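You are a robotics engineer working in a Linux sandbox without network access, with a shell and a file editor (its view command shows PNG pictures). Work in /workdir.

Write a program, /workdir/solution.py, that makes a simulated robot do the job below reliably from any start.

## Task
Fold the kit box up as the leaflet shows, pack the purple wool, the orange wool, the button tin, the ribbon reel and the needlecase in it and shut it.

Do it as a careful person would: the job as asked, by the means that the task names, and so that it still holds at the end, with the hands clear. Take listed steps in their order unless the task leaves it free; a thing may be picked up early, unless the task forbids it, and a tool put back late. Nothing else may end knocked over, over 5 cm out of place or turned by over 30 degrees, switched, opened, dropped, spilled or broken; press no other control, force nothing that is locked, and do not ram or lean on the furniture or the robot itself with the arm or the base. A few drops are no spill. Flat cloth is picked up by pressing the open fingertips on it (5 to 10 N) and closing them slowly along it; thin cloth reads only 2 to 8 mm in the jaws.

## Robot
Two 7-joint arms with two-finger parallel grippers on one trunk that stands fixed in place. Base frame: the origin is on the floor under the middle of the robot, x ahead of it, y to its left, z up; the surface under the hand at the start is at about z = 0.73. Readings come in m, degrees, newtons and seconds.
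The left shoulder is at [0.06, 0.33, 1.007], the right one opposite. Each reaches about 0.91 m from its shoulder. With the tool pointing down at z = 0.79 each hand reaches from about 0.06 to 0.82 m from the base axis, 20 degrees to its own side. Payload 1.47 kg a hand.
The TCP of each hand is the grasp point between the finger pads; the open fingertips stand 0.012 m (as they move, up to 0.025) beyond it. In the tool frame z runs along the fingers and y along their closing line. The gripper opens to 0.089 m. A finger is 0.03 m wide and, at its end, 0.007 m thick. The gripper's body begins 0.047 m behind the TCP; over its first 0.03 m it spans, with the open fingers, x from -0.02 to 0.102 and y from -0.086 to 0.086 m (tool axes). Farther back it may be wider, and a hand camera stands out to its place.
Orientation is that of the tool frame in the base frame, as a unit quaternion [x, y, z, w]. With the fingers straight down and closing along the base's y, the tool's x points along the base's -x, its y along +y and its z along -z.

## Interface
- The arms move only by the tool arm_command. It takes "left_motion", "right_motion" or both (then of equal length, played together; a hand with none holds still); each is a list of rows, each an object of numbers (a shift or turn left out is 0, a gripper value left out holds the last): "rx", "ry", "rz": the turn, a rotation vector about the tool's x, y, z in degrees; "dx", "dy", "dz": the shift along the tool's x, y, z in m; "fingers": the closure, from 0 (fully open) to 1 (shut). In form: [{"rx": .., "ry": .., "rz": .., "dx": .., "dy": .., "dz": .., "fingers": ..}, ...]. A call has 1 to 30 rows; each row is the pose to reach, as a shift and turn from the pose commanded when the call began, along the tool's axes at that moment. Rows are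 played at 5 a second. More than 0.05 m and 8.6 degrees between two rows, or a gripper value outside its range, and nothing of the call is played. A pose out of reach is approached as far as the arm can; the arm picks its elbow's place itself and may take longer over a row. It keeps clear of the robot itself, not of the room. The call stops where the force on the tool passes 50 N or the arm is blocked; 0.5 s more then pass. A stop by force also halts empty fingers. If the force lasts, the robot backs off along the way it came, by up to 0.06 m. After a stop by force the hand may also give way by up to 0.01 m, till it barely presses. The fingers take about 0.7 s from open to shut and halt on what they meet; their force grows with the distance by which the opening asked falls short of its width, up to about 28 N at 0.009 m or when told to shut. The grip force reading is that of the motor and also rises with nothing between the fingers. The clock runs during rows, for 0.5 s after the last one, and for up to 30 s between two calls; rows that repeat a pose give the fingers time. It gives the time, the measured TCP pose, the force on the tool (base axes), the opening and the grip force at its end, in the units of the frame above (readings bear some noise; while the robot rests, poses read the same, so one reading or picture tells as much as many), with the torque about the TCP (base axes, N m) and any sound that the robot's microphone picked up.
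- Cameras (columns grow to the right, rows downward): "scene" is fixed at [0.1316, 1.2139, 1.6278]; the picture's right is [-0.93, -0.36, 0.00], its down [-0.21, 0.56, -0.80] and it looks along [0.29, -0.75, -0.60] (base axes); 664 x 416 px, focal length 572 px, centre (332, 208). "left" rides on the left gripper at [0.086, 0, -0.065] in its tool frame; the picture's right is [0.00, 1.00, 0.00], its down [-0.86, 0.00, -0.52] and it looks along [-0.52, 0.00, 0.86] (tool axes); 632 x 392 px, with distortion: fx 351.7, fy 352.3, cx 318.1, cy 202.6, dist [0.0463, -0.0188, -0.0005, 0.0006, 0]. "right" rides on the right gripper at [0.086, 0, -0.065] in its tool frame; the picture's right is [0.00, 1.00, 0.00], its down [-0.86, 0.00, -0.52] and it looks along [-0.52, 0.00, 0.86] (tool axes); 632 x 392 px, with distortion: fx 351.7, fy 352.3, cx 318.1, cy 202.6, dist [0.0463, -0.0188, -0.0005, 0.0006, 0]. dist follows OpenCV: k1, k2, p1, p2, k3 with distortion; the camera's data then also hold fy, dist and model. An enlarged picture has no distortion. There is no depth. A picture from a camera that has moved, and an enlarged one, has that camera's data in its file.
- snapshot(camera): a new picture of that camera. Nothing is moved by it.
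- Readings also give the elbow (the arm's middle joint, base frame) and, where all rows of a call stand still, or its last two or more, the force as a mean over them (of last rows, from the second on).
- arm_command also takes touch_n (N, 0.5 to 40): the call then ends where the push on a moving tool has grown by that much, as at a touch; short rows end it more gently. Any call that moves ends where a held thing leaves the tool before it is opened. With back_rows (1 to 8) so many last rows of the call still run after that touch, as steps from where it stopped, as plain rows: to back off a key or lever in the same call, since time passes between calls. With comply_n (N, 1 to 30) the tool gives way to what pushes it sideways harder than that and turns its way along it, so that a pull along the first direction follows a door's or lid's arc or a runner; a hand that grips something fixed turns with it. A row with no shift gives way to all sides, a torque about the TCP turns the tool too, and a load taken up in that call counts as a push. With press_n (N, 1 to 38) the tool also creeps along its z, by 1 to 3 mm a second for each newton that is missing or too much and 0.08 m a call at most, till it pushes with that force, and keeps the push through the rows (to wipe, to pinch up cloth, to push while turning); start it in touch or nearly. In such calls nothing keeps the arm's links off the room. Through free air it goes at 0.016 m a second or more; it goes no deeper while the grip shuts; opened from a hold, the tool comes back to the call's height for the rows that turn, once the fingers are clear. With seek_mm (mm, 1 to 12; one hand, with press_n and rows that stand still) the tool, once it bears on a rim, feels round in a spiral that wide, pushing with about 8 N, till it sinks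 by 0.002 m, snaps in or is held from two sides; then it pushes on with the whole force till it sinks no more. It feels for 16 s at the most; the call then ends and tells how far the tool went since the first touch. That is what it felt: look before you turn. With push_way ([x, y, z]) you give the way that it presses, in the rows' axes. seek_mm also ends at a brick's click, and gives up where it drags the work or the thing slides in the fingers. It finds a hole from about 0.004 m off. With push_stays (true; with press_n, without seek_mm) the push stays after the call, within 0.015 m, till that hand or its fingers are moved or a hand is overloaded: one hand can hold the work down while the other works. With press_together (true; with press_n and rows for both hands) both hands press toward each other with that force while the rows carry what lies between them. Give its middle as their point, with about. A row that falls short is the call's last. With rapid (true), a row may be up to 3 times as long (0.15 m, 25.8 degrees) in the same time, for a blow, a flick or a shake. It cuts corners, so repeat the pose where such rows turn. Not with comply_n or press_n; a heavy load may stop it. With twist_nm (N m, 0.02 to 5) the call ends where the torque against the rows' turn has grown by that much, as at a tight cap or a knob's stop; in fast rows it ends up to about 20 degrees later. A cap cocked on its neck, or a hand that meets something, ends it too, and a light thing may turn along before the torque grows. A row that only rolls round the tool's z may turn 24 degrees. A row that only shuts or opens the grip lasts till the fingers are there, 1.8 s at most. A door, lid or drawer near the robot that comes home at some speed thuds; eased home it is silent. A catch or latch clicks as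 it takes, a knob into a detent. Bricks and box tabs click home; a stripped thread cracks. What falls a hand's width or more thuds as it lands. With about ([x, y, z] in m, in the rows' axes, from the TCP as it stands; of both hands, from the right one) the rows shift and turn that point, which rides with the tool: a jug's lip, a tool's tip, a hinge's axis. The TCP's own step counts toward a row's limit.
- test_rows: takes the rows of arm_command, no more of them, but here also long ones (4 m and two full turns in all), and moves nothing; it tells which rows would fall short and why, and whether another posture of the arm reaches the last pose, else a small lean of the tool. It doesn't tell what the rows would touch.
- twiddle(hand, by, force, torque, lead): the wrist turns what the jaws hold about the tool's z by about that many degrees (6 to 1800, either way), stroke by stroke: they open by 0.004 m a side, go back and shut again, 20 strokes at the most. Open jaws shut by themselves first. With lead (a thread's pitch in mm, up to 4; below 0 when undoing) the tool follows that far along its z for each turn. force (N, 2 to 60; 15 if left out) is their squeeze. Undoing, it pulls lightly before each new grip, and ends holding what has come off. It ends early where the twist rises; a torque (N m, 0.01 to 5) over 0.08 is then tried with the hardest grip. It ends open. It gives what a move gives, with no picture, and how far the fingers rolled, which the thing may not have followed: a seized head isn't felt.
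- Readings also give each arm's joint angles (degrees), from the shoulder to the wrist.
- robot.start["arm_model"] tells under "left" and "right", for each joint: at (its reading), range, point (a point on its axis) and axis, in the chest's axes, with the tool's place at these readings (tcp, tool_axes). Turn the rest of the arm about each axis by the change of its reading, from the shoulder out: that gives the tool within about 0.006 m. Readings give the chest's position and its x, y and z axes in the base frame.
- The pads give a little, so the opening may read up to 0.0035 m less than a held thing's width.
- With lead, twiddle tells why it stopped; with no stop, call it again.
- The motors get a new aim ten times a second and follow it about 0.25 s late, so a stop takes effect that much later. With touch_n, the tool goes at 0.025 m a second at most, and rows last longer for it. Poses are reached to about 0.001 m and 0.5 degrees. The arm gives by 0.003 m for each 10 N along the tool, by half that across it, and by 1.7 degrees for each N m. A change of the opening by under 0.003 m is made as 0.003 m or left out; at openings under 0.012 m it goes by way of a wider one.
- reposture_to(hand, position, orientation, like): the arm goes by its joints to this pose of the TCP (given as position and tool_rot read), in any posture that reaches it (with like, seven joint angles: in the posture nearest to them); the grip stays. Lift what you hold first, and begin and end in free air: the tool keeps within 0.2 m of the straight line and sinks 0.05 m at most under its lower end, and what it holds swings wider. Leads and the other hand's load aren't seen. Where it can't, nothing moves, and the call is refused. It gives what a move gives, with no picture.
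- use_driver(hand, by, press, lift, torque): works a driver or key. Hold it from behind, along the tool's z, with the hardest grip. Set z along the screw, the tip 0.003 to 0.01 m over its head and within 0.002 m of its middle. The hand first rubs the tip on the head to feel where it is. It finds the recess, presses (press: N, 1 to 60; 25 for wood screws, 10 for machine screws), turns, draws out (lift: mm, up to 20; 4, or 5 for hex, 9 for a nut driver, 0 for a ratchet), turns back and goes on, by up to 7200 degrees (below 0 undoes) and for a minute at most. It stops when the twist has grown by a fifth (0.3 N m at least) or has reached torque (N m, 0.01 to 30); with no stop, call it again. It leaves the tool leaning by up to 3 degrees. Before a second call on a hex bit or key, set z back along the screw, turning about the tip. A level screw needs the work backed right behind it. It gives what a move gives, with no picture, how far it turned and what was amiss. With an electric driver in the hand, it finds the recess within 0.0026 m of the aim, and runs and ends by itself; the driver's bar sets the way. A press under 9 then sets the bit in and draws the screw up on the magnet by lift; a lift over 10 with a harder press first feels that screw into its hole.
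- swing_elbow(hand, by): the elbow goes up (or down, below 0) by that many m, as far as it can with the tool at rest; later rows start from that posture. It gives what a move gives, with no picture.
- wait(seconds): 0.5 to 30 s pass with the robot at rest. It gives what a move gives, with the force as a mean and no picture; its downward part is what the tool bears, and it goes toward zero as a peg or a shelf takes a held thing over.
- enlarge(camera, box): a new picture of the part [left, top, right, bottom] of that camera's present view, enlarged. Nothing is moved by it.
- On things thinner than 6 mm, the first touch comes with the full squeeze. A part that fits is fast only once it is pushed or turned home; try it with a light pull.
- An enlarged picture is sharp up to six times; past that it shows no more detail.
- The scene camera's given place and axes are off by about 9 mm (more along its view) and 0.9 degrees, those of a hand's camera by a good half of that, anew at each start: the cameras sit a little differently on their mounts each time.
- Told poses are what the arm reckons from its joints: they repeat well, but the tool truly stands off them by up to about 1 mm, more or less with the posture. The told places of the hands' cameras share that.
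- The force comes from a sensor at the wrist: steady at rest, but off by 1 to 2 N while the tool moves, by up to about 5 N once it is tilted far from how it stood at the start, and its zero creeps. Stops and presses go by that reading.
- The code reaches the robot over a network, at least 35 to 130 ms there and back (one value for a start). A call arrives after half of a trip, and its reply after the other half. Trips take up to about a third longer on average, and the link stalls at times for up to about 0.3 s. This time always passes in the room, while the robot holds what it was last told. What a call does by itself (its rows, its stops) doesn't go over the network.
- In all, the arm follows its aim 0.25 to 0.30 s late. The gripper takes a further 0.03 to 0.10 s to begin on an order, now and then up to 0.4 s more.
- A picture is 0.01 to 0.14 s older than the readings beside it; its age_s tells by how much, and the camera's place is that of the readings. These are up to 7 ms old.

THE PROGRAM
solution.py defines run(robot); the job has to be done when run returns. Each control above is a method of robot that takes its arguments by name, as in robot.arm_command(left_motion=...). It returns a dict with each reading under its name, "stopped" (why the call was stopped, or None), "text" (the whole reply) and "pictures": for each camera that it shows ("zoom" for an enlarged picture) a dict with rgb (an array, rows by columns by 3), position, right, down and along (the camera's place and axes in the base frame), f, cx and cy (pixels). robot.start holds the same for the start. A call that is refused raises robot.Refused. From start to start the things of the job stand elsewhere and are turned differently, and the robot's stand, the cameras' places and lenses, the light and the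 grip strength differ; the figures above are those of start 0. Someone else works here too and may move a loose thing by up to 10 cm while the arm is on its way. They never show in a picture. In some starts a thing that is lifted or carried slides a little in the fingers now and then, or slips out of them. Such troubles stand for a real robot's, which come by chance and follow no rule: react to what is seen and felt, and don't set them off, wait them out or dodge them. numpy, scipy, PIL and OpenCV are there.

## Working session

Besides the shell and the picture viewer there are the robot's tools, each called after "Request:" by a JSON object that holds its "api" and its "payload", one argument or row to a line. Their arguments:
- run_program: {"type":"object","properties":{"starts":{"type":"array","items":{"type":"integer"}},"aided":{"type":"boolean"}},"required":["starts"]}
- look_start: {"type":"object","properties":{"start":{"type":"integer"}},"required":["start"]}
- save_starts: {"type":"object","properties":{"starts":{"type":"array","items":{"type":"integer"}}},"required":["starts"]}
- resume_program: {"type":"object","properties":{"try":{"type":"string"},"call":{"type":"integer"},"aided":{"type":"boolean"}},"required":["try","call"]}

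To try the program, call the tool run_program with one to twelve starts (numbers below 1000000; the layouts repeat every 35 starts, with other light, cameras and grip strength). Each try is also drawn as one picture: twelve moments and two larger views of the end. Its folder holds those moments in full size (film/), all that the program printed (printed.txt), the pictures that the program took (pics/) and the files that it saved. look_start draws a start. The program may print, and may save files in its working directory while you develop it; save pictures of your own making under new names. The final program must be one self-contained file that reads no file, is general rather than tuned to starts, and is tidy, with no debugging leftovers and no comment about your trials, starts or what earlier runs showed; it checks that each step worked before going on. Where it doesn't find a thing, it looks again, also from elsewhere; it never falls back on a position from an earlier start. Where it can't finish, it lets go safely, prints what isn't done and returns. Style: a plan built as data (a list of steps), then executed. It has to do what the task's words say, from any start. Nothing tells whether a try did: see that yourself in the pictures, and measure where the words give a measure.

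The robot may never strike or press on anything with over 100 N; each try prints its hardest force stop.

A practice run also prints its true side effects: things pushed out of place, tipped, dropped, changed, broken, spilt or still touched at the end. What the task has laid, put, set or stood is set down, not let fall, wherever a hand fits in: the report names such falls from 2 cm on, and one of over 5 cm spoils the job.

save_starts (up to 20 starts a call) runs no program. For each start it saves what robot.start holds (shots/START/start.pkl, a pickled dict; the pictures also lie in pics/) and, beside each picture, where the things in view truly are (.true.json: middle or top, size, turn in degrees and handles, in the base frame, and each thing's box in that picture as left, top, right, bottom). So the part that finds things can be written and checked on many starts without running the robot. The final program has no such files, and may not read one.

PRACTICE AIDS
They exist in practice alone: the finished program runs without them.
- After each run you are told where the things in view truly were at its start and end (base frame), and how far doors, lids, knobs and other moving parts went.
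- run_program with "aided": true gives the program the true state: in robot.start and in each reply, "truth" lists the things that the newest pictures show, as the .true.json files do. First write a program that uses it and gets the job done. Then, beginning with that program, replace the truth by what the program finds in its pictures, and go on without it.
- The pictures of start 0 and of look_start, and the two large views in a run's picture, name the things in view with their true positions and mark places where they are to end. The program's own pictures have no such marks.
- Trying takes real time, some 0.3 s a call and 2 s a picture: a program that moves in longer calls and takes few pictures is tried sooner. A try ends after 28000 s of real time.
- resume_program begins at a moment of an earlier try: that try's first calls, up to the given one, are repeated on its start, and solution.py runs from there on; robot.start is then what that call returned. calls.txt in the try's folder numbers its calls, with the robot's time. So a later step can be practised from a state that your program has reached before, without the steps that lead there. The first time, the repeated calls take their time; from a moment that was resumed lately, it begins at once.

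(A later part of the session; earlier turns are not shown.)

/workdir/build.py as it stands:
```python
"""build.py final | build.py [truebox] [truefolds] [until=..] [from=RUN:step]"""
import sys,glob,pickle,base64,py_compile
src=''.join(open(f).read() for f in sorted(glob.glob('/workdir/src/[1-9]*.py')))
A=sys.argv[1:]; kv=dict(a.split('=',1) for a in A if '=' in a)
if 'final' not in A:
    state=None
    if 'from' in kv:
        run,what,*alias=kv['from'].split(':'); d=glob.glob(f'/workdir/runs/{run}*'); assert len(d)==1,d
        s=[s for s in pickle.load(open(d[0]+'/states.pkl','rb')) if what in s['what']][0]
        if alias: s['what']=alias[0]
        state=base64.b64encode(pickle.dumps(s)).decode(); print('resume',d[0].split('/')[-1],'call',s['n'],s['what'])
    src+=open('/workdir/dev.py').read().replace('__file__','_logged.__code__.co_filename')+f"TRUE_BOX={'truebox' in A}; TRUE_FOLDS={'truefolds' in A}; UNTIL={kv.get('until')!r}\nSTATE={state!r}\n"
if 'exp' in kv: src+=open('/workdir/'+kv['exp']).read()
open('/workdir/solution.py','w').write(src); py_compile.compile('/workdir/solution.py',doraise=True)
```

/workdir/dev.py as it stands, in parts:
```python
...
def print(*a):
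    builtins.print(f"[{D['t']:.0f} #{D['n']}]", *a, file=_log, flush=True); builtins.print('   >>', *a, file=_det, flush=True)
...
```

```bash
cd /workdir && python3 build.py final && cmp solution.py runs/124_start22018/solution.py && echo same && cp solution.py final_124.py && python3 -c "
s=[26020+351*k for k in range(12)];print(s,[x%35 for x in s])"
```

```text
same
[26020, 26371, 26722, 27073, 27424, 27775, 28126, 28477, 28828, 29179, 29530, 29881] [15, 16, 17, 18, 19, 20, 21, 22, 23, 24, 25, 26]
```

Request:
{"api": "run_program", "payload": {
  "starts": [26020,26371,26722,27073,27424,27775,28126,28477,28828,29179,29530,29881]
}}

```text
start 26020: the program ran to its end; ended at 841 s after 462 calls; force stops 0; side effects: none; picture: runs/129_start26020/film.png
truly, at the start (base frame, m): kit box middle [0.485, 0.183, 0.731], turned -42.0 degrees; purple wool middle [0.599, -0.045, 0.739], turned 83.0 degrees; kit box inside top [0.486, 0.184, 0.733], turned -42.0 degrees; orange wool middle [0.69, -0.113, 0.739], turned -137.0 degrees; button tin middle [0.539, -0.178, 0.739], turned 55.0 degrees; ribbon reel middle [0.796, -0.06, 0.738], turned -48.0 degrees; needlecase middle [0.433, -0.138, 0.738], turned 44.0 degrees; kit box left side middle [0.395, 0.265, 0.731], turned to 0.0 degrees (shut 90.0, open 0.0); kit box front wall middle [0.416, 0.108, 0.731], turned to -0.0 degrees (shut 90.0, open 0.0); kit box back wall middle [0.553, 0.257, 0.731], turned to -0.0 degrees (shut 90.0, open 0.0); kit box wall top middle [0.397, 0.088, 0.731], turned to -0.0 degrees (shut 90.0, open 0.0); kit box left front ear middle [0.326, 0.189, 0.731], turned to -0.0 degrees (shut 90.0, open 0.0); kit box left back ear middle [0.464, 0.339, 0.731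], turned to 0.0 degrees (shut 90.0, open 0.0); kit box right side middle [0.574, 0.101, 0.731], turned to 0.0 degrees (shut 90.0, open 0.0); kit box inner wall middle [0.379, 0.067, 0.731], turned to -0.0 degrees (shut 90.0, open 0.0); kit box right front ear middle [0.505, 0.026, 0.731], turned to -0.0 degrees (shut 90.0, open 0.0)
truly, at the end (base frame, m): kit box middle [0.478, 0.164, 0.731], turned -7.0 degrees; purple wool middle [0.427, 0.142, 0.742], turned -97.0 degrees; kit box inside top [0.478, 0.166, 0.733], turned -7.0 degrees; orange wool middle [0.483, 0.137, 0.742], turned 83.0 degrees; ribbon reel middle [0.441, 0.209, 0.741], turned -165.0 degrees; kit box left back ear middle [0.418, 0.245, 0.756], turned to 89.4 degrees (shut 90.0, open 0.0); kit box back wall middle [0.487, 0.241, 0.756], turned to 87.4 degrees (shut 90.0, open 0.0); kit box left lid wing middle [0.387, 0.179, 0.761], turned to 89.1 degrees (shut 90.0, open 0.0); kit box left side middle [0.382, 0.176, 0.756], turned to 89.9 degrees (shut 90.0, open 0.0); kit box lid middle [0.479, 0.171, 0.78], turned to 92.8 degrees (shut 90.0, open 0.0); kit box right back ear middle [0.555, 0.229, 0.756], turned to 89.4 degrees (shut 90.0, open 0.0); kit box wall top middle [0.469, 0.091, 0.781], turned to 89.8 degrees (shut 90.0, open 0.0); kit box front wall middle [0.469, 0.088, 0.756], turned to 89.4 degrees (shut 90.0, open 0.0); kit box inner wall middle [0.469, 0.095, 0.756], turned to 89.3 degrees (shut 90.0, open 0.0); kit box left front ear middle [0.402, 0.099, 0.756], turned to 89.6 degrees (shut 90.0, open 0.0); kit box lid flap middle [0.47, 0.099, 0.76], turned to 86.8 degrees (shut 90.0, open 0.0)
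truly, parts that move: kit box left side turns from 90 (shut) to 0 (open) degrees: 0 at the start, 0 to 161.6 on the way, 89.9 at the end; kit box front wall turns from 90 (shut) to 0 (open) degrees: -0 at the start, -0 to 90.6 on the way, 89.4 at the end; kit box back wall turns from 90 (shut) to 0 (open) degrees: -0 at the start, -0 to 90.5 on the way, 87.4 at the end; kit box wall top turns from 90 (shut) to 0 (open) degrees: -0 at the start, -0 to 98.7 on the way, 89.8 at the end; kit box left front ear turns from 90 (shut) to 0 (open) degrees: -0 at the start, -78.8 to 150.8 on the way, 89.6 at the end; kit box left back ear turns from 90 (shut) to 0 (open) degrees: 0 at the start, -78.9 to 149.9 on the way, 89.4 at the end; kit box right side turns from 90 (shut) to 0 (open) degrees: 0 at the start, 0 to 161.5 on the way, 89.9 at the end; kit box inner wall turns from 90 (shut) to 0 (open) degrees: -0 at the start, -0 to 109.2 on the way, 89.3 at the end
pack the purple wool: the purple wool is not in the grip
The box is folded, packed and shut.

start 26371: the program ran to its end; ended at 839 s after 445 calls; force stops 0; side effects: none; picture: runs/129_start26371/film.png
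truly, at the start (base frame, m): kit box middle [0.57, 0.187, 0.731], turned 30.0 degrees; purple wool middle [0.53, -0.093, 0.739], turned 173.0 degrees; kit box inside top [0.569, 0.189, 0.733], turned 30.0 degrees; orange wool middle [0.803, -0.264, 0.739], turned 130.0 degrees; button tin middle [0.715, -0.093, 0.739], turned -111.0 degrees; ribbon reel middle [0.611, -0.195, 0.738], turned -128.0 degrees; needlecase middle [0.869, -0.177, 0.738], turned 90.0 degrees; kit box left side middle [0.465, 0.127, 0.731], turned to 0.0 degrees (shut 90.0, open 0.0); kit box left back ear middle [0.415, 0.214, 0.731], turned to 0.0 degrees (shut 90.0, open 0.0); kit box left front ear middle [0.516, 0.038, 0.731], turned to -0.0 degrees (shut 90.0, open 0.0); kit box back wall middle [0.52, 0.275, 0.731], turned to -0.0 degrees (shut 90.0, open 0.0); kit box front wall middle [0.621, 0.1, 0.731], turned to -0.0 degrees (shut 90.0, open 0.0); kit box left lid wing middle [0.374, 0.306, 0.731], turned to 0.0 degrees (shut 90.0, open 0.0); kit box wall top middle [0.635, 0.075, 0.731], turned to -0.0 degrees (shut 90.0, open 0.0); kit box inner wall middle [0.648, 0.052, 0.731], turned to -0.0 degrees (shut 90.0, open 0.0); kit box lid middle [0.472, 0.358, 0.731], turned to 0.0 degrees (shut 90.0, open 0.0)
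truly, at the end (base frame, m): kit box middle [0.477, 0.166, 0.731], turned -2.0 degrees; purple wool middle [0.43, 0.141, 0.742], turned 88.0 degrees; kit box inside top [0.477, 0.168, 0.733], turned -2.0 degrees; button tin middle [0.503, 0.205, 0.742], turned 137.0 degrees; kit box left back ear middle [0.411, 0.242, 0.756], turned to 89.4 degrees (shut 90.0, open 0.0); kit box back wall middle [0.48, 0.244, 0.756], turned to 87.3 degrees (shut 90.0, open 0.0); kit box left lid wing middle [0.385, 0.173, 0.763], turned to 89.5 degrees (shut 90.0, open 0.0); kit box lid middle [0.478, 0.173, 0.782], turned to 91.6 degrees (shut 90.0, open 0.0); kit box right back ear middle [0.549, 0.237, 0.756], turned to 89.4 degrees (shut 90.0, open 0.0); kit box left side middle [0.381, 0.169, 0.756], turned to 90.4 degrees (shut 90.0, open 0.0); kit box wall top middle [0.475, 0.092, 0.781], turned to 90.2 degrees (shut 90.0, open 0.0); kit box front wall middle [0.475, 0.089, 0.756], turned to 89.4 degrees (shut 90.0, open 0.0); kit box left front ear middle [0.408, 0.095, 0.756], turned to 89.6 degrees (shut 90.0, open 0.0); kit box lid flap middle [0.475, 0.101, 0.763], turned to 87.9 degrees (shut 90.0, open 0.0); kit box inner wall middle [0.475, 0.096, 0.756], turned to 89.0 degrees (shut 90.0, open 0.0); heddle block middle [0.5, 0.69, 0.75], turned -90.0 degrees
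truly, parts that move: kit box left side turns from 90 (shut) to 0 (open) degrees: 0 at the start, 0 to 161.7 on the way, 90.4 at the end; kit box left back ear turns from 90 (shut) to 0 (open) degrees: 0 at the start, -78.9 to 151.8 on the way, 89.4 at the end; kit box left front ear turns from 90 (shut) to 0 (open) degrees: -0 at the start, -78.9 to 150.2 on the way, 89.6 at the end; kit box back wall turns from 90 (shut) to 0 (open) degrees: -0 at the start, -0 to 90.5 on the way, 87.3 at the end; kit box front wall turns from 90 (shut) to 0 (open) degrees: -0 at the start, -0 to 90.6 on the way, 89.4 at the end; kit box left lid wing turns from 90 (shut) to 0 (open) degrees: 0 at the start, 0 to 172 on the way, 89.5 at the end; kit box wall top turns from 90 (shut) to 0 (open) degrees: -0 at the start, -0 to 98.6 on the way, 90.2 at the end; kit box inner wall turns from 90 (shut) to 0 (open) degrees: -0 at the start, -0 to 109.9 on the way, 89 at the end
The box is folded, packed and shut.

start 26722: the program ran to its end; ended at 938 s after 513 calls; force stops 0; side effects: none; picture: runs/129_start26722/film.png
truly, at the start (base frame, m): kit box middle [0.545, 0.271, 0.731], turned 17.0 degrees; purple wool middle [0.483, -0.046, 0.739], turned 23.0 degrees; kit box inside top [0.545, 0.273, 0.733], turned 17.0 degrees; orange wool middle [0.708, 0.019, 0.739], turned -132.0 degrees; button tin middle [0.61, -0.047, 0.739], turned 79.0 degrees; ribbon reel middle [0.489, 0.045, 0.738], turned 106.0 degrees; needlecase middle [0.806, -0.049, 0.738], turned -110.0 degrees; kit box left side middle [0.43, 0.236, 0.731], turned to 0.0 degrees (shut 90.0, open 0.0); kit box left back ear middle [0.4, 0.332, 0.731], turned to 0.0 degrees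 (shut 90.0, open 0.0); kit box left front ear middle [0.46, 0.138, 0.731], turned to -0.0 degrees (shut 90.0, open 0.0); kit box back wall middle [0.516, 0.368, 0.731], turned to -0.0 degrees (shut 90.0, open 0.0); kit box front wall middle [0.575, 0.174, 0.731], turned to -0.0 degrees (shut 90.0, open 0.0); kit box left lid wing middle [0.381, 0.43, 0.731], turned to 0.0 degrees (shut 90.0, open 0.0); kit box wall top middle [0.583, 0.148, 0.731], turned to -0.0 degrees (shut 90.0, open 0.0); kit box inner wall middle [0.591, 0.121, 0.731], turned to -0.0 degrees (shut 90.0, open 0.0); kit box lid middle [0.488, 0.46, 0.731], turned to 0.0 degrees (shut 90.0, open 0.0)
truly, at the end (base frame, m): kit box middle [0.474, 0.164, 0.731], turned -4.0 degrees; purple wool middle [0.422, 0.139, 0.742], turned -94.0 degrees; kit box inside top [0.474, 0.166, 0.733], turned -4.0 degrees; button tin middle [0.497, 0.203, 0.742], turned -43.0 degrees; needlecase middle [0.527, 0.139, 0.741], turned 86.0 degrees; kit box left back ear middle [0.41, 0.242, 0.756], turned to 89.4 degrees (shut 90.0, open 0.0); kit box back wall middle [0.479, 0.242, 0.756], turned to 87.4 degrees (shut 90.0, open 0.0); kit box left lid wing middle [0.382, 0.175, 0.761], turned to 89.6 degrees (shut 90.0, open 0.0); kit box lid middle [0.474, 0.171, 0.78], turned to 92.9 degrees (shut 90.0, open 0.0); kit box left side middle [0.377, 0.171, 0.756], turned to 89.9 degrees (shut 90.0, open 0.0); kit box right back ear middle [0.548, 0.233, 0.756], turned to 89.4 degrees (shut 90.0, open 0.0); kit box wall top middle [0.469, 0.091, 0.781], turned to 88.5 degrees (shut 90.0, open 0.0); kit box front wall middle [0.468, 0.087, 0.756], turned to 89.4 degrees (shut 90.0, open 0.0); kit box left front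 ear middle [0.401, 0.095, 0.756], turned to 89.6 degrees (shut 90.0, open 0.0); kit box inner wall middle [0.469, 0.095, 0.757], turned to 90.7 degrees (shut 90.0, open 0.0); kit box lid flap middle [0.469, 0.099, 0.759], turned to 86.8 degrees (shut 90.0, open 0.0)
truly, parts that move: kit box left side turns from 90 (shut) to 0 (open) degrees: 0 at the start, 0 to 161.6 on the way, 89.9 at the end; kit box left back ear turns from 90 (shut) to 0 (open) degrees: 0 at the start, -78.8 to 151.1 on the way, 89.4 at the end; kit box left front ear turns from 90 (shut) to 0 (open) degrees: -0 at the start, -78.9 to 152.2 on the way, 89.6 at the end; kit box back wall turns from 90 (shut) to 0 (open) degrees: -0 at the start, -0 to 90.5 on the way, 87.4 at the end; kit box front wall turns from 90 (shut) to 0 (open) degrees: -0 at the start, -0 to 90.6 on the way, 89.4 at the end; kit box left lid wing turns from 90 (shut) to 0 (open) degrees: 0 at the start, 0 to 172 on the way, 89.6 at the end; kit box wall top turns from 90 (shut) to 0 (open) degrees: -0 at the start, -0 to 98.4 on the way, 88.5 at the end; kit box inner wall turns from 90 (shut) to 0 (open) degrees: -0 at the start, -0 to 109.3 on the way, 90.7 at the end
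make room for folding: the purple wool is not in the grip
pack the needlecase: the needlecase is not in the grip
The box is folded, packed and shut.

start 27073: the program ran to its end; ended at 861 s after 455 calls; force stops 0; side effects: none; picture: runs/129_start27073/film.png
truly, at the start (base frame, m): kit box middle [0.557, 0.284, 0.731], turned 57.0 degrees; purple wool middle [0.479, 0.051, 0.739], turned -44.0 degrees; kit box inside top [0.556, 0.285, 0.733], turned 57.0 degrees; orange wool middle [0.566, 0.005, 0.739], turned 13.0 degrees; button tin middle [0.661, -0.07, 0.739], turned 158.0 degrees; ribbon reel middle [0.751, -0.004, 0.738], turned 85.0 degrees; needlecase middle [0.605, -0.153, 0.738], turned -25.0 degrees; kit box left back ear middle [0.407, 0.238, 0.731], turned to 0.0 degrees (shut 90.0, open 0.0); kit box left side middle [0.491, 0.182, 0.731], turned to 0.0 degrees (shut 90.0, open 0.0); kit box left lid wing middle [0.329, 0.301, 0.731], turned to 0.0 degrees (shut 90.0, open 0.0); kit box back wall middle [0.472, 0.339, 0.731], turned to -0.0 degrees (shut 90.0, open 0.0); kit box left front ear middle [0.577, 0.127, 0.731], turned to -0.0 degrees (shut 90.0, open 0.0); kit box lid middle [0.392, 0.392, 0.731], turned to 0.0 degrees (shut 90.0, open 0.0); kit box front wall middle [0.642, 0.229, 0.731], turned to -0.0 degrees (shut 90.0, open 0.0); kit box wall top middle [0.666, 0.214, 0.731], turned to -0.0 degrees (shut 90.0, open 0.0); kit box lid flap middle [0.315, 0.442, 0.731], turned to 0.0 degrees (shut 90.0, open 0.0)
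truly, at the end (base frame, m): kit box middle [0.477, 0.159, 0.731], turned -2.0 degrees; kit box inside top [0.477, 0.16, 0.733], turned -2.0 degrees; orange wool middle [0.482, 0.129, 0.742], turned -93.0 degrees; button tin middle [0.502, 0.195, 0.742], turned 41.0 degrees; kit box left back ear middle [0.411, 0.235, 0.756], turned to 89.4 degrees (shut 90.0, open 0.0); kit box back wall middle [0.48, 0.236, 0.756], turned to 87.4 degrees (shut 90.0, open 0.0); kit box left lid wing middle [0.385, 0.167, 0.761], turned to 89.7 degrees (shut 90.0, open 0.0); kit box lid middle [0.477, 0.166, 0.78], turned to 93.2 degrees (shut 90.0, open 0.0); kit box right back ear middle [0.549, 0.229, 0.756], turned to 89.4 degrees (shut 90.0, open 0.0); kit box left side middle [0.38, 0.163, 0.756], turned to 89.9 degrees (shut 90.0, open 0.0); kit box wall top middle [0.474, 0.085, 0.781], turned to 89.1 degrees (shut 90.0, open 0.0); kit box front wall middle [0.473, 0.082, 0.756], turned to 89.4 degrees (shut 90.0, open 0.0); kit box left front ear middle [0.406, 0.088, 0.756], turned to 89.6 degrees (shut 90.0, open 0.0); kit box inner wall middle [0.474, 0.089, 0.757], turned to 90.0 degrees (shut 90.0, open 0.0); kit box lid flap middle [0.474, 0.094, 0.759], turned to 86.5 degrees (shut 90.0, open 0.0); kit box right front ear middle [0.541, 0.082, 0.756], turned to 89.6 degrees (shut 90.0, open 0.0)
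truly, parts that move: kit box left back ear turns from 90 (shut) to 0 (open) degrees: 0 at the start, -78.9 to 152 on the way, 89.4 at the end; kit box left side turns from 90 (shut) to 0 (open) degrees: 0 at the start, 0 to 161.5 on the way, 89.9 at the end; kit box left lid wing turns from 90 (shut) to 0 (open) degrees: 0 at the start, 0 to 172 on the way, 89.7 at the end; kit box back wall turns from 90 (shut) to 0 (open) degrees: -0 at the start, -0 to 90.5 on the way, 87.4 at the end; kit box left front ear turns from 90 (shut) to 0 (open) degrees: -0 at the start, -78.9 to 153.1 on the way, 89.6 at the end; kit box lid turns from 90 (shut) to 0 (open) degrees: 0 at the start, -3.2 to 93.2 on the way, 93.2 at the end; kit box front wall turns from 90 (shut) to 0 (open) degrees: -0 at the start, -0 to 90.6 on the way, 89.4 at the end; kit box wall top turns from 90 (shut) to 0 (open) degrees: -0 at the start, -0 to 97.7 on the way, 89.1 at the end
The box is folded, packed and shut.

start 27424: the program ran to its end; ended at 881 s after 487 calls; force stops 0; side effects: none; picture: runs/129_start27424/film.png
truly, at the start (base frame, m): kit box middle [0.526, 0.259, 0.731], turned 8.0 degrees; purple wool middle [0.467, -0.004, 0.739], turned 75.0 degrees; kit box inside top [0.526, 0.26, 0.733], turned 8.0 degrees; orange wool middle [0.84, 0.013, 0.739], turned 111.0 degrees; button tin middle [0.598, -0.074, 0.739], turned -17.0 degrees; ribbon reel middle [0.805, -0.08, 0.738], turned -172.0 degrees; needlecase middle [0.491, -0.108, 0.738], turned 74.0 degrees; kit box left side middle [0.406, 0.242, 0.731], turned to 0.0 degrees (shut 90.0, open 0.0); kit box left back ear middle [0.393, 0.342, 0.731], turned to 0.0 degrees (shut 90.0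, open 0.0); kit box left front ear middle [0.421, 0.141, 0.731], turned to -0.0 degrees (shut 90.0, open 0.0); kit box back wall middle [0.512, 0.359, 0.731], turned to -0.0 degrees (shut 90.0, open 0.0); kit box left lid wing middle [0.389, 0.442, 0.731], turned to 0.0 degrees (shut 90.0, open 0.0); kit box front wall middle [0.54, 0.158, 0.731], turned to -0.0 degrees (shut 90.0, open 0.0); kit box wall top middle [0.544, 0.131, 0.731], turned to -0.0 degrees (shut 90.0, open 0.0); kit box lid middle [0.499, 0.454, 0.731], turned to 0.0 degrees (shut 90.0, open 0.0); kit box inner wall middle [0.548, 0.104, 0.731], turned to -0.0 degrees (shut 90.0, open 0.0)
truly, at the end (base frame, m): kit box middle [0.479, 0.167, 0.731], turned -3.0 degrees; kit box inside top [0.479, 0.168, 0.733], turned -3.0 degrees; orange wool middle [0.484, 0.136, 0.742], turned 88.0 degrees; ribbon reel middle [0.438, 0.207, 0.741], turned 77.0 degrees; needlecase middle [0.532, 0.143, 0.741], turned -93.0 degrees; kit box left back ear middle [0.414, 0.244, 0.756], turned to 89.4 degrees (shut 90.0, open 0.0); kit box back wall middle [0.483, 0.244, 0.756], turned to 87.4 degrees (shut 90.0, open 0.0); kit box left lid wing middle [0.387, 0.175, 0.762], turned to 89.2 degrees (shut 90.0, open 0.0); kit box lid middle [0.479, 0.174, 0.781], turned to 92.5 degrees (shut 90.0, open 0.0); kit box left side middle [0.382, 0.172, 0.756], turned to 90.1 degrees (shut 90.0, open 0.0); kit box right back ear middle [0.551, 0.236, 0.756], turned to 89.4 degrees (shut 90.0, open 0.0); kit box wall top middle [0.475, 0.093, 0.781], turned to 90.4 degrees (shut 90.0, open 0.0); kit box front wall middle [0.475, 0.09, 0.756], turned to 89.4 degrees (shut 90.0, open 0.0); kit box left front ear middle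 [0.408, 0.097, 0.756], turned to 89.6 degrees (shut 90.0, open 0.0); kit box inner wall middle [0.475, 0.097, 0.756], turned to 88.8 degrees (shut 90.0, open 0.0); kit box lid flap middle [0.475, 0.101, 0.761], turned to 87.1 degrees (shut 90.0, open 0.0)
truly, parts that move: kit box left side turns from 90 (shut) to 0 (open) degrees: 0 at the start, 0 to 161.6 on the way, 90.1 at the end; kit box left back ear turns from 90 (shut) to 0 (open) degrees: 0 at the start, -78.8 to 153.6 on the way, 89.4 at the end; kit box left front ear turns from 90 (shut) to 0 (open) degrees: -0 at the start, -78.9 to 150.9 on the way, 89.6 at the end; kit box back wall turns from 90 (shut) to 0 (open) degrees: -0 at the start, -0 to 90.5 on the way, 87.4 at the end; kit box left lid wing turns from 90 (shut) to 0 (open) degrees: 0 at the start, 0 to 172 on the way, 89.2 at the end; kit box front wall turns from 90 (shut) to 0 (open) degrees: -0 at the start, -0 to 90.6 on the way, 89.4 at the end; kit box wall top turns from 90 (shut) to 0 (open) degrees: -0 at the start, -0 to 98.5 on the way, 90.4 at the end; kit box lid turns from 90 (shut) to 0 (open) degrees: 0 at the start, -3.3 to 92.5 on the way, 92.5 at the end
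make room for folding: the button tin is not in the grip
pack the needlecase: the needlecase is not in the grip
The box is folded, packed and shut.

start 27775: the program ran to its end; ended at 882 s after 458 calls; force stops 0; side effects: none; picture: runs/129_start27775/film.png
truly, at the start (base frame, m): kit box middle [0.628, 0.161, 0.731], turned 56.0 degrees; purple wool middle [0.451, -0.138, 0.739], turned -108.0 degrees; kit box inside top [0.626, 0.162, 0.733], turned 56.0 degrees; orange wool middle [0.589, -0.12, 0.739], turned 56.0 degrees; button tin middle [0.703, -0.13, 0.739], turned -83.0 degrees; ribbon reel middle [0.821, -0.106, 0.738], turned 2.0 degrees; needlecase middle [0.722, -0.263, 0.738], turned -174.0 degrees; kit box left lid wing middle [0.4, 0.181, 0.731], turned to 0.0 degrees (shut 90.0, open 0.0); kit box left back ear middle [0.477, 0.117, 0.731], turned to 0.0 degrees (shut 90.0, open 0.0); kit box lid middle [0.464, 0.271, 0.731], turned to 0.0 degrees (shut 90.0, open 0.0); kit box back wall middle [0.544, 0.217, 0.731], turned to -0.0 degrees (shut 90.0, open 0.0); kit box lid flap middle [0.388, 0.322, 0.731], turned to 0.0 degrees (shut 90.0, open 0.0); kit box left side middle [0.56, 0.06, 0.731], turned to 0.0 degrees (shut 90.0, open 0.0); kit box right lid wing middle [0.523, 0.364, 0.731], turned to 0.0 degrees (shut 90.0, open 0.0); kit box right back ear middle [0.611, 0.317, 0.731], turned to 0.0 degrees (shut 90.0, open 0.0); kit box right side middle [0.695, 0.261, 0.731], turned to 0.0 degrees (shut 90.0, open 0.0)
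truly, at the end (base frame, m): kit box middle [0.468, 0.158, 0.731], turned -3.0 degrees; kit box inside top [0.468, 0.16, 0.733], turned -3.0 degrees; orange wool middle [0.475, 0.129, 0.742], turned -93.0 degrees; ribbon reel middle [0.427, 0.197, 0.741], turned -107.0 degrees; kit box left back ear middle [0.403, 0.236, 0.756], turned to 89.4 degrees (shut 90.0, open 0.0); kit box back wall middle [0.472, 0.236, 0.756], turned to 87.5 degrees (shut 90.0, open 0.0); kit box left lid wing middle [0.376, 0.168, 0.76], turned to 89.8 degrees (shut 90.0, open 0.0); kit box lid middle [0.468, 0.166, 0.779], turned to 94.0 degrees (shut 90.0, open 0.0); kit box right back ear middle [0.541, 0.228, 0.756], turned to 89.4 degrees (shut 90.0, open 0.0); kit box left side middle [0.371, 0.164, 0.756], turned to 89.9 degrees (shut 90.0, open 0.0); kit box wall top middle [0.464, 0.085, 0.781], turned to 88.2 degrees (shut 90.0, open 0.0); kit box front wall middle [0.464, 0.082, 0.756], turned to 89.4 degrees (shut 90.0, open 0.0); kit box left front ear middle [0.397, 0.089, 0.756], turned to 89.6 degrees (shut 90.0, open 0.0); kit box inner wall middle [0.464, 0.089, 0.757], turned to 90.9 degrees (shut 90.0, open 0.0); kit box lid flap middle [0.464, 0.093, 0.756], turned to 85.7 degrees (shut 90.0, open 0.0); kit box right front ear middle [0.531, 0.081, 0.756], turned to 89.6 degrees (shut 90.0, open 0.0)
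truly, parts that move: kit box left lid wing turns from 90 (shut) to 0 (open) degrees: 0 at the start, 0 to 172 on the way, 89.8 at the end; kit box left back ear turns from 90 (shut) to 0 (open) degrees: 0 at the start, -78.9 to 153.2 on the way, 89.4 at the end; kit box lid turns from 90 (shut) to 0 (open) degrees: 0 at the start, -2.4 to 94 on the way, 94 at the end; kit box back wall turns from 90 (shut) to 0 (open) degrees: -0 at the start, -0 to 90.5 on the way, 87.5 at the end; kit box lid flap turns from 90 (shut) to 0 (open) degrees: 0 at the start, -0.8 to 113.3 on the way, 85.7 at the end; kit box left side turns from 90 (shut) to 0 (open) degrees: 0 at the start, 0 to 161.6 on the way, 89.9 at the end; kit box right lid wing turns from 90 (shut) to 0 (open) degrees: 0 at the start, 0 to 172 on the way, 89.7 at the end; kit box right back ear turns from 90 (shut) to 0 (open) degrees: 0 at the start, -78.9 to 152.5 on the way, 89.4 at the end
pack the orange wool: the orange wool is not in the grip
pack the orange wool: the orange wool is not in the grip
The box is folded, packed and shut.

start 28126: the program ran to its end; ended at 845 s after 455 calls; force stops 0; side effects: none; picture: runs/129_start28126/film.png
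truly, at the start (base frame, m): kit box middle [0.438, 0.22, 0.731], turned 23.0 degrees; purple wool middle [0.813, 0.007, 0.739], turned 151.0 degrees; kit box inside top [0.437, 0.222, 0.733], turned 23.0 degrees; orange wool middle [0.668, -0.006, 0.739], turned 2.0 degrees; button tin middle [0.696, -0.1, 0.739], turned -149.0 degrees; ribbon reel middle [0.6, -0.139, 0.738], turned -32.0 degrees; needlecase middle [0.492, -0.137, 0.738], turned -3.0 degrees; kit box back wall middle [0.399, 0.314, 0.731], turned to -0.0 degrees (shut 90.0, open 0.0); kit box left side middle [0.326, 0.173, 0.731], turned to 0.0 degrees (shut 90.0, open 0.0); kit box front wall middle [0.477, 0.127, 0.731], turned to -0.0 degrees (shut 90.0, open 0.0); kit box left back ear middle [0.287, 0.266, 0.731], turned to 0.0 degrees (shut 90.0, open 0.0); kit box wall top middle [0.488, 0.101, 0.731], turned to -0.0 degrees (shut 90.0, open 0.0); kit box left front ear middle [0.366, 0.079, 0.731], turned to -0.0 degrees (shut 90.0, open 0.0); kit box right side middle [0.55, 0.267, 0.731], turned to 0.0 degrees (shut 90.0, open 0.0); kit box inner wall middle [0.498, 0.076, 0.731], turned to -0.0 degrees (shut 90.0, open 0.0); kit box right back ear middle [0.51, 0.36, 0.731], turned to 0.0 degrees (shut 90.0, open 0.0)
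truly, at the end (base frame, m): kit box middle [0.473, 0.171, 0.731], turned -4.0 degrees; purple wool middle [0.422, 0.147, 0.742], turned 86.0 degrees; kit box inside top [0.473, 0.173, 0.733], turned -4.0 degrees; button tin middle [0.5, 0.21, 0.742], turned 96.0 degrees; ribbon reel middle [0.434, 0.211, 0.741], turned -146.0 degrees; kit box left back ear middle [0.41, 0.249, 0.756], turned to 89.4 degrees (shut 90.0, open 0.0); kit box back wall middle [0.479, 0.248, 0.756], turned to 87.5 degrees (shut 90.0, open 0.0); kit box left lid wing middle [0.382, 0.182, 0.759], turned to 91.4 degrees (shut 90.0, open 0.0); kit box lid middle [0.474, 0.178, 0.778], turned to 94.3 degrees (shut 90.0, open 0.0); kit box left side middle [0.377, 0.178, 0.756], turned to 89.9 degrees (shut 90.0, open 0.0); kit box right back ear middle [0.547, 0.239, 0.756], turned to 89.4 degrees (shut 90.0, open 0.0); kit box wall top middle [0.468, 0.098, 0.781], turned to 90.3 degrees (shut 90.0, open 0.0); kit box front wall middle [0.468, 0.094, 0.756], turned to 89.4 degrees (shut 90.0, open 0.0); kit box left front ear middle [0.401, 0.103, 0.756], turned to 89.6 degrees (shut 90.0, open 0.0); kit box inner wall middle [0.468, 0.101, 0.756], turned to 88.9 degrees (shut 90.0, open 0.0); kit box lid flap middle [0.469, 0.106, 0.756], turned to 85.4 degrees (shut 90.0, open 0.0)
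truly, parts that move: kit box back wall turns from 90 (shut) to 0 (open) degrees: -0 at the start, -0 to 90.5 on the way, 87.5 at the end; kit box left side turns from 90 (shut) to 0 (open) degrees: 0 at the start, 0 to 161.5 on the way, 89.9 at the end; kit box front wall turns from 90 (shut) to 0 (open) degrees: -0 at the start, -0 to 90.6 on the way, 89.4 at the end; kit box left back ear turns from 90 (shut) to 0 (open) degrees: 0 at the start, -78.9 to 152.5 on the way, 89.4 at the end; kit box wall top turns from 90 (shut) to 0 (open) degrees: -0 at the start, -0.2 to 98.1 on the way, 90.3 at the end; kit box left front ear turns from 90 (shut) to 0 (open) degrees: -0 at the start, -78.9 to 153.4 on the way, 89.6 at the end; kit box right side turns from 90 (shut) to 0 (open) degrees: 0 at the start, 0 to 161.5 on the way, 89.9 at the end; kit box inner wall turns from 90 (shut) to 0 (open) degrees: -0 at the start, -0 to 109.1 on the way, 88.9 at the end
The box is folded, packed and shut.

start 28477: the program ran to its end; ended at 838 s after 455 calls; force stops 0; side effects: none; picture: runs/129_start28477/film.png
truly, at the start (base frame, m): kit box middle [0.61, 0.131, 0.731], turned -2.0 degrees; purple wool middle [0.822, -0.216, 0.739], turned 102.0 degrees; kit box inside top [0.61, 0.132, 0.733], turned -2.0 degrees; orange wool middle [0.523, -0.156, 0.739], turned -173.0 degrees; button tin middle [0.607, -0.155, 0.739], turned -57.0 degrees; ribbon reel middle [0.639, -0.255, 0.738], turned 100.0 degrees; needlecase middle [0.425, -0.055, 0.738], turned -155.0 degrees; kit box left side middle [0.489, 0.135, 0.731], turned to 0.0 degrees (shut 90.0, open 0.0); kit box left back ear middle [0.493, 0.236, 0.731], turned to 0.0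 degrees (shut 90.0, open 0.0); kit box left front ear middle [0.485, 0.033, 0.731], turned to -0.0 degrees (shut 90.0, open 0.0); kit box left lid wing middle [0.508, 0.335, 0.731], turned to 0.0 degrees (shut 90.0, open 0.0); kit box back wall middle [0.614, 0.232, 0.731], turned to -0.0 degrees (shut 90.0, open 0.0); kit box front wall middle [0.606, 0.029, 0.731], turned to -0.0 degrees (shut 90.0, open 0.0); kit box wall top middle [0.605, 0.002, 0.731], turned to -0.0 degrees (shut 90.0, open 0.0); kit box lid middle [0.618, 0.328, 0.731], turned to 0.0 degrees (shut 90.0, open 0.0); kit box inner wall middle [0.604, -0.026, 0.731], turned to -0.0 degrees (shut 90.0, open 0.0)
truly, at the end (base frame, m): kit box middle [0.486, 0.165, 0.731], turned -2.0 degrees; kit box inside top [0.486, 0.167, 0.733], turned -2.0 degrees; kit box left back ear middle [0.42, 0.241, 0.756], turned to 89.4 degrees (shut 90.0, open 0.0); kit box back wall middle [0.489, 0.243, 0.756], turned to 87.3 degrees (shut 90.0, open 0.0); kit box left lid wing middle [0.394, 0.173, 0.763], turned to 89.4 degrees (shut 90.0, open 0.0); kit box lid middle [0.486, 0.172, 0.781], turned to 91.9 degrees (shut 90.0, open 0.0); kit box left side middle [0.389, 0.169, 0.756], turned to 89.7 degrees (shut 90.0, open 0.0); kit box right back ear middle [0.558, 0.235, 0.756], turned to 89.4 degrees (shut 90.0, open 0.0); kit box wall top middle [0.482, 0.091, 0.781], turned to 88.3 degrees (shut 90.0, open 0.0); kit box left front ear middle [0.415, 0.094, 0.756], turned to 89.6 degrees (shut 90.0, open 0.0); kit box front wall middle [0.482, 0.088, 0.756], turned to 89.4 degrees (shut 90.0, open 0.0); kit box lid flap middle [0.483, 0.1, 0.762], turned to 87.6 degrees (shut 90.0, open 0.0); kit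 box inner wall middle [0.483, 0.095, 0.757], turned to 90.8 degrees (shut 90.0, open 0.0); heddle block middle [0.5, 0.69, 0.75], turned -90.0 degrees; kit box right front ear middle [0.55, 0.089, 0.756], turned to 89.6 degrees (shut 90.0, open 0.0); kit box right lid wing middle [0.578, 0.165, 0.763], turned to 89.4 degrees (shut 90.0, open 0.0)
truly, parts that move: kit box left side turns from 90 (shut) to 0 (open) degrees: 0 at the start, 0 to 161.7 on the way, 89.7 at the end; kit box left back ear turns from 90 (shut) to 0 (open) degrees: 0 at the start, -78.8 to 149.5 on the way, 89.4 at the end; kit box left front ear turns from 90 (shut) to 0 (open) degrees: -0 at the start, -78.8 to 149.9 on the way, 89.6 at the end; kit box left lid wing turns from 90 (shut) to 0 (open) degrees: 0 at the start, 0 to 172 on the way, 89.4 at the end; kit box back wall turns from 90 (shut) to 0 (open) degrees: -0 at the start, -0.1 to 90.5 on the way, 87.3 at the end; kit box front wall turns from 90 (shut) to 0 (open) degrees: -0 at the start, -0 to 90.6 on the way, 89.4 at the end; kit box wall top turns from 90 (shut) to 0 (open) degrees: -0 at the start, -0 to 98.4 on the way, 88.3 at the end; kit box lid turns from 90 (shut) to 0 (open) degrees: 0 at the start, -2.7 to 91.9 on the way, 91.9 at the end
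The box is folded, packed and shut.

start 28828: the program ran to its end; ended at 907 s after 476 calls; force stops 0; side effects: none; picture: runs/129_start28828/film.png
truly, at the start (base frame, m): kit box middle [0.534, 0.175, 0.731], turned 84.0 degrees; purple wool middle [0.835, -0.176, 0.739], turned -121.0 degrees; kit box inside top [0.533, 0.175, 0.733], turned 84.0 degrees; orange wool middle [0.488, -0.121, 0.739], turned -104.0 degrees; button tin middle [0.749, -0.19, 0.739], turned -71.0 degrees; ribbon reel middle [0.672, -0.156, 0.738], turned 100.0 degrees; needlecase middle [0.583, -0.132, 0.738], turned -132.0 degrees; kit box left side middle [0.521, 0.054, 0.731], turned to 0.0 degrees (shut 90.0, open 0.0); kit box back wall middle [0.434, 0.186, 0.731], turned to -0.0 degrees (shut 90.0, open 0.0); kit box front wall middle [0.635, 0.164, 0.731], turned to -0.0 degrees (shut 90.0, open 0.0); kit box wall top middle [0.663, 0.161, 0.731], turned to -0.0 degrees (shut 90.0, open 0.0); kit box left back ear middle [0.421, 0.066, 0.731], turned to 0.0 degrees (shut 90.0, open 0.0); kit box left front ear middle [0.623, 0.043, 0.731], turned to -0.0 degrees (shut 90.0, open 0.0); kit box right side middle [0.547, 0.295, 0.731], turned to 0.0 degrees (shut 90.0, open 0.0); kit box inner wall middle [0.69, 0.158, 0.731], turned to -0.0 degrees (shut 90.0, open 0.0); kit box right back ear middle [0.447, 0.306, 0.731], turned to 0.0 degrees (shut 90.0, open 0.0)
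truly, at the end (base frame, m): kit box middle [0.472, 0.163, 0.731], turned -4.0 degrees; kit box inside top [0.472, 0.164, 0.733], turned -4.0 degrees; orange wool middle [0.478, 0.135, 0.742], turned 87.0 degrees; needlecase middle [0.527, 0.139, 0.741], turned 87.0 degrees; kit box left back ear middle [0.408, 0.241, 0.756], turned to 89.4 degrees (shut 90.0, open 0.0); kit box back wall middle [0.477, 0.24, 0.756], turned to 87.4 degrees (shut 90.0, open 0.0); kit box left lid wing middle [0.38, 0.173, 0.761], turned to 89.3 degrees (shut 90.0, open 0.0); kit box lid middle [0.472, 0.17, 0.78], turned to 93.1 degrees (shut 90.0, open 0.0); kit box right back ear middle [0.545, 0.232, 0.756], turned to 89.4 degrees (shut 90.0, open 0.0); kit box left side middle [0.375, 0.169, 0.756], turned to 89.9 degrees (shut 90.0, open 0.0); kit box wall top middle [0.467, 0.089, 0.781], turned to 89.4 degrees (shut 90.0, open 0.0); kit box front wall middle [0.467, 0.086, 0.756], turned to 89.4 degrees (shut 90.0, open 0.0); kit box left front ear middle [0.4, 0.094, 0.756], turned to 89.6 degrees (shut 90.0, open 0.0); kit box inner wall middle [0.467, 0.093, 0.756], turned to 89.8 degrees (shut 90.0, open 0.0); kit box lid flap middle [0.468, 0.098, 0.759], turned to 86.6 degrees (shut 90.0, open 0.0); kit box right front ear middle [0.534, 0.085, 0.756], turned to 89.6 degrees (shut 90.0, open 0.0)
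truly, parts that move: kit box left side turns from 90 (shut) to 0 (open) degrees: 0 at the start, 0 to 161.7 on the way, 89.9 at the end; kit box back wall turns from 90 (shut) to 0 (open) degrees: -0 at the start, -0.1 to 90.5 on the way, 87.4 at the end; kit box front wall turns from 90 (shut) to 0 (open) degrees: -0 at the start, -0 to 90.6 on the way, 89.4 at the end; kit box wall top turns from 90 (shut) to 0 (open) degrees: -0 at the start, -0.2 to 98.4 on the way, 89.4 at the end; kit box left back ear turns from 90 (shut) to 0 (open) degrees: 0 at the start, -78.8 to 150 on the way, 89.4 at the end; kit box left front ear turns from 90 (shut) to 0 (open) degrees: -0 at the start, -78.8 to 152.4 on the way, 89.6 at the end; kit box right side turns from 90 (shut) to 0 (open) degrees: 0 at the start, -0.1 to 161.4 on the way, 90.3 at the end; kit box inner wall turns from 90 (shut) to 0 (open) degrees: -0 at the start, -0 to 108.2 on the way, 89.8 at the end
fold the left wing: the crease stands at 0 degrees
The box is folded, packed and shut.

start 29179: the program ran to its end; ended at 828 s after 453 calls; force stops 0; side effects: none; picture: runs/129_start29179/film.png
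truly, at the start (base frame, m): kit box middle [0.486, 0.215, 0.731], turned -10.0 degrees; purple wool middle [0.708, -0.07, 0.739], turned 131.0 degrees; kit box inside top [0.486, 0.217, 0.733], turned -10.0 degrees; orange wool middle [0.745, 0.066, 0.739], turned 68.0 degrees; button tin middle [0.602, 0.029, 0.739], turned 19.0 degrees; ribbon reel middle [0.553, -0.136, 0.738], turned 150.0 degrees; needlecase middle [0.463, -0.098, 0.738], turned -178.0 degrees; kit box back wall middle [0.503, 0.315, 0.731], turned to -0.0 degrees (shut 90.0, open 0.0); kit box left side middle [0.366, 0.237, 0.731], turned to 0.0 degrees (shut 90.0, open 0.0); kit box left back ear middle [0.384, 0.336, 0.731], turned to 0.0 degrees (shut 90.0, open 0.0); kit box front wall middle [0.468, 0.116, 0.731], turned to -0.0 degrees (shut 90.0, open 0.0); kit box left front ear middle [0.349, 0.136, 0.731], turned to -0.0 degrees (shut 90.0, open 0.0); kit box lid middle [0.52, 0.41, 0.731], turned to 0.0 degrees (shut 90.0, open 0.0); kit box right side middle [0.605, 0.194, 0.731], turned to 0.0 degrees (shut 90.0, open 0.0); kit box wall top middle [0.463, 0.088, 0.731], turned to -0.0 degrees (shut 90.0, open 0.0); kit box right back ear middle [0.622, 0.293, 0.731], turned to 0.0 degrees (shut 90.0, open 0.0)
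truly, at the end (base frame, m): kit box middle [0.476, 0.172, 0.731], turned -6.0 degrees; kit box inside top [0.476, 0.174, 0.733], turned -6.0 degrees; orange wool middle [0.481, 0.142, 0.742], turned -96.0 degrees; button tin middle [0.505, 0.209, 0.742], turned -108.0 degrees; needlecase middle [0.53, 0.148, 0.741], turned 84.0 degrees; kit box left back ear middle [0.415, 0.253, 0.756], turned to 89.4 degrees (shut 90.0, open 0.0); kit box back wall middle [0.484, 0.249, 0.756], turned to 87.5 degrees (shut 90.0, open 0.0); kit box left lid wing middle [0.385, 0.186, 0.761], turned to 89.4 degrees (shut 90.0, open 0.0); kit box lid middle [0.477, 0.179, 0.78], turned to 93.3 degrees (shut 90.0, open 0.0); kit box left side middle [0.38, 0.182, 0.756], turned to 89.8 degrees (shut 90.0, open 0.0); kit box right back ear middle [0.552, 0.238, 0.756], turned to 89.5 degrees (shut 90.0, open 0.0); kit box wall top middle [0.468, 0.099, 0.781], turned to 89.5 degrees (shut 90.0, open 0.0); kit box front wall middle [0.467, 0.096, 0.756], turned to 89.4 degrees (shut 90.0, open 0.0); kit box inner wall middle [0.468, 0.103, 0.756], turned to 89.7 degrees (shut 90.0, open 0.0); kit box left front ear middle [0.401, 0.106, 0.756], turned to 89.6 degrees (shut 90.0, open 0.0); kit box lid flap middle [0.469, 0.107, 0.759], turned to 86.4 degrees (shut 90.0, open 0.0)
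truly, parts that move: kit box back wall turns from 90 (shut) to 0 (open) degrees: -0 at the start, -0 to 90.5 on the way, 87.5 at the end; kit box left side turns from 90 (shut) to 0 (open) degrees: 0 at the start, 0 to 161.6 on the way, 89.8 at the end; kit box left back ear turns from 90 (shut) to 0 (open) degrees: 0 at the start, -78.9 to 149.4 on the way, 89.4 at the end; kit box front wall turns from 90 (shut) to 0 (open) degrees: -0 at the start, -0 to 90.7 on the way, 89.4 at the end; kit box left front ear turns from 90 (shut) to 0 (open) degrees: -0 at the start, -78.9 to 152.4 on the way, 89.6 at the end; kit box lid turns from 90 (shut) to 0 (open) degrees: 0 at the start, -2 to 93.3 on the way, 93.3 at the end; kit box right side turns from 90 (shut) to 0 (open) degrees: 0 at the start, 0 to 161.4 on the way, 90.4 at the end; kit box wall top turns from 90 (shut) to 0 (open) degrees: -0 at the start, -0.1 to 98 on the way, 89.5 at the end
The box is folded, packed and shut.

start 29530: the program ran to its end; ended at 941 s after 529 calls; force stops 0; side effects: none; picture: runs/129_start29530/film.png
truly, at the start (base frame, m): kit box middle [0.501, 0.248, 0.731], turned 19.0 degrees; purple wool middle [0.448, -0.018, 0.739], turned -84.0 degrees; kit box inside top [0.501, 0.25, 0.733], turned 19.0 degrees; orange wool middle [0.709, 0.03, 0.739], turned 39.0 degrees; button tin middle [0.542, -0.048, 0.739], turned 90.0 degrees; ribbon reel middle [0.627, -0.068, 0.738], turned -152.0 degrees; needlecase middle [0.806, -0.042, 0.738], turned 134.0 degrees; kit box back wall middle [0.468, 0.344, 0.731], turned to -0.0 degrees (shut 90.0, open 0.0); kit box left side middle [0.387, 0.208, 0.731], turned to 0.0 degrees (shut 90.0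, open 0.0); kit box left back ear middle [0.354, 0.303, 0.731], turned to 0.0 degrees (shut 90.0, open 0.0); kit box front wall middle [0.535, 0.152, 0.731], turned to -0.0 degrees (shut 90.0, open 0.0); kit box lid middle [0.436, 0.434, 0.731], turned to 0.0 degrees (shut 90.0, open 0.0); kit box left front ear middle [0.421, 0.111, 0.731], turned to -0.0 degrees (shut 90.0, open 0.0); kit box left lid wing middle [0.331, 0.4, 0.731], turned to 0.0 degrees (shut 90.0, open 0.0); kit box right side middle [0.616, 0.288, 0.731], turned to 0.0 degrees (shut 90.0, open 0.0); kit box right back ear middle [0.582, 0.383, 0.731], turned to 0.0 degrees (shut 90.0, open 0.0)
truly, at the end (base frame, m): kit box middle [0.474, 0.165, 0.731], turned -4.0 degrees; kit box inside top [0.474, 0.166, 0.733], turned -4.0 degrees; orange wool middle [0.481, 0.137, 0.742], turned -94.0 degrees; button tin middle [0.501, 0.202, 0.742], turned -33.0 degrees; ribbon reel middle [0.436, 0.207, 0.741], turned 89.0 degrees; needlecase middle [0.529, 0.143, 0.741], turned 86.0 degrees; kit box left back ear middle [0.411, 0.243, 0.756], turned to 89.4 degrees (shut 90.0, open 0.0); kit box back wall middle [0.48, 0.242, 0.756], turned to 87.4 degrees (shut 90.0, open 0.0); kit box left lid wing middle [0.383, 0.175, 0.761], turned to 89.4 degrees (shut 90.0, open 0.0); kit box lid middle [0.475, 0.172, 0.78], turned to 93.1 degrees (shut 90.0, open 0.0); kit box left side middle [0.378, 0.171, 0.756], turned to 90.0 degrees (shut 90.0, open 0.0); kit box right back ear middle [0.548, 0.233, 0.756], turned to 89.4 degrees (shut 90.0, open 0.0); kit box wall top middle [0.469, 0.091, 0.781], turned to 88.8 degrees (shut 90.0, open 0.0); kit box front wall middle [0.469, 0.088, 0.756], turned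 to 89.4 degrees (shut 90.0, open 0.0); kit box left front ear middle [0.402, 0.096, 0.756], turned to 89.6 degrees (shut 90.0, open 0.0); kit box inner wall middle [0.469, 0.095, 0.757], turned to 90.3 degrees (shut 90.0, open 0.0)
truly, parts that move: kit box back wall turns from 90 (shut) to 0 (open) degrees: -0 at the start, -0 to 90.5 on the way, 87.4 at the end; kit box left side turns from 90 (shut) to 0 (open) degrees: 0 at the start, 0 to 161.6 on the way, 90 at the end; kit box left back ear turns from 90 (shut) to 0 (open) degrees: 0 at the start, -78.9 to 151.6 on the way, 89.4 at the end; kit box front wall turns from 90 (shut) to 0 (open) degrees: -0 at the start, -0 to 90.6 on the way, 89.4 at the end; kit box lid turns from 90 (shut) to 0 (open) degrees: 0 at the start, -1.9 to 93.1 on the way, 93.1 at the end; kit box left front ear turns from 90 (shut) to 0 (open) degrees: -0 at the start, -78.9 to 149.7 on the way, 89.6 at the end; kit box left lid wing turns from 90 (shut) to 0 (open) degrees: 0 at the start, 0 to 172 on the way, 89.4 at the end; kit box right side turns from 90 (shut) to 0 (open) degrees: 0 at the start, 0 to 161.5 on the way, 89.9 at the end
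pack the orange wool: the orange wool is not in the grip
pack the orange wool: the orange wool is not in the grip
The box is folded, packed and shut.

start 29881: the program ran to its end; ended at 982 s after 521 calls; force stops 0; side effects: none; picture: runs/129_start29881/film.png
truly, at the start (base frame, m): kit box middle [0.583, 0.168, 0.731], turned 15.0 degrees; purple wool middle [0.57, -0.182, 0.739], turned -170.0 degrees; kit box inside top [0.583, 0.17, 0.733], turned 15.0 degrees; orange wool middle [0.484, -0.071, 0.739], turned -67.0 degrees; button tin middle [0.798, -0.015, 0.739], turned 92.0 degrees; ribbon reel middle [0.706, -0.042, 0.738], turned 151.0 degrees; needlecase middle [0.801, -0.105, 0.738], turned -151.0 degrees; kit box left back ear middle [0.44, 0.233, 0.731], turned to 0.0 degrees (shut 90.0, open 0.0); kit box left side middle [0.466, 0.136, 0.731], turned to 0.0 degrees (shut 90.0, open 0.0); kit box left lid wing middle [0.423, 0.332, 0.731], turned to 0.0 degrees (shut 90.0, open 0.0); kit box left front ear middle [0.493, 0.037, 0.731], turned to -0.0 degrees (shut 90.0, open 0.0); kit box back wall middle [0.556, 0.266, 0.731], turned to -0.0 degrees (shut 90.0, open 0.0); kit box lid middle [0.531, 0.359, 0.731], turned to 0.0 degrees (shut 90.0, open 0.0); kit box front wall middle [0.61, 0.071, 0.731], turned to -0.0 degrees (shut 90.0, open 0.0); kit box wall top middle [0.617, 0.044, 0.731], turned to -0.0 degrees (shut 90.0, open 0.0); kit box inner wall middle [0.624, 0.017, 0.731], turned to -0.0 degrees (shut 90.0, open 0.0)
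truly, at the end (base frame, m): kit box middle [0.48, 0.165, 0.731], turned -4.0 degrees; kit box inside top [0.48, 0.167, 0.733], turned -4.0 degrees; button tin middle [0.505, 0.206, 0.742], turned -157.0 degrees; ribbon reel middle [0.44, 0.208, 0.741], turned 32.0 degrees; needlecase middle [0.532, 0.142, 0.741], turned 86.0 degrees; kit box left back ear middle [0.416, 0.244, 0.756], turned to 89.4 degrees (shut 90.0, open 0.0); kit box back wall middle [0.485, 0.243, 0.756], turned to 87.5 degrees (shut 90.0, open 0.0); kit box left lid wing middle [0.388, 0.177, 0.76], turned to 89.6 degrees (shut 90.0, open 0.0); kit box lid middle [0.48, 0.172, 0.779], turned to 93.9 degrees (shut 90.0, open 0.0); kit box left side middle [0.383, 0.172, 0.756], turned to 89.9 degrees (shut 90.0, open 0.0); kit box right back ear middle [0.554, 0.233, 0.756], turned to 89.4 degrees (shut 90.0, open 0.0); kit box wall top middle [0.474, 0.092, 0.781], turned to 90.2 degrees (shut 90.0, open 0.0); kit box front wall middle [0.474, 0.088, 0.756], turned to 89.4 degrees (shut 90.0, open 0.0); kit box left front ear middle [0.407, 0.097, 0.756], turned to 89.6 degrees (shut 90.0, open 0.0); kit box inner wall middle [0.474, 0.096, 0.756], turned to 89.0 degrees (shut 90.0, open 0.0); kit box lid flap middle [0.475, 0.1, 0.757], turned to 85.8 degrees (shut 90.0, open 0.0)
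truly, parts that move: kit box left back ear turns from 90 (shut) to 0 (open) degrees: 0 at the start, -78.9 to 152.6 on the way, 89.4 at the end; kit box left side turns from 90 (shut) to 0 (open) degrees: 0 at the start, 0 to 161.6 on the way, 89.9 at the end; kit box left lid wing turns from 90 (shut) to 0 (open) degrees: 0 at the start, 0 to 172 on the way, 89.6 at the end; kit box left front ear turns from 90 (shut) to 0 (open) degrees: -0 at the start, -78.9 to 153.9 on the way, 89.6 at the end; kit box back wall turns from 90 (shut) to 0 (open) degrees: -0 at the start, -0.1 to 90.5 on the way, 87.5 at the end; kit box lid turns from 90 (shut) to 0 (open) degrees: 0 at the start, -2.7 to 93.9 on the way, 93.9 at the end; kit box front wall turns from 90 (shut) to 0 (open) degrees: -0 at the start, -0 to 90.6 on the way, 89.4 at the end; kit box wall top turns from 90 (shut) to 0 (open) degrees: -0 at the start, -0 to 97.7 on the way, 90.2 at the end
make room for folding: the orange wool is not in the grip
pack the button tin: the button tin is not in the grip
The box is folded, packed and shut.
```

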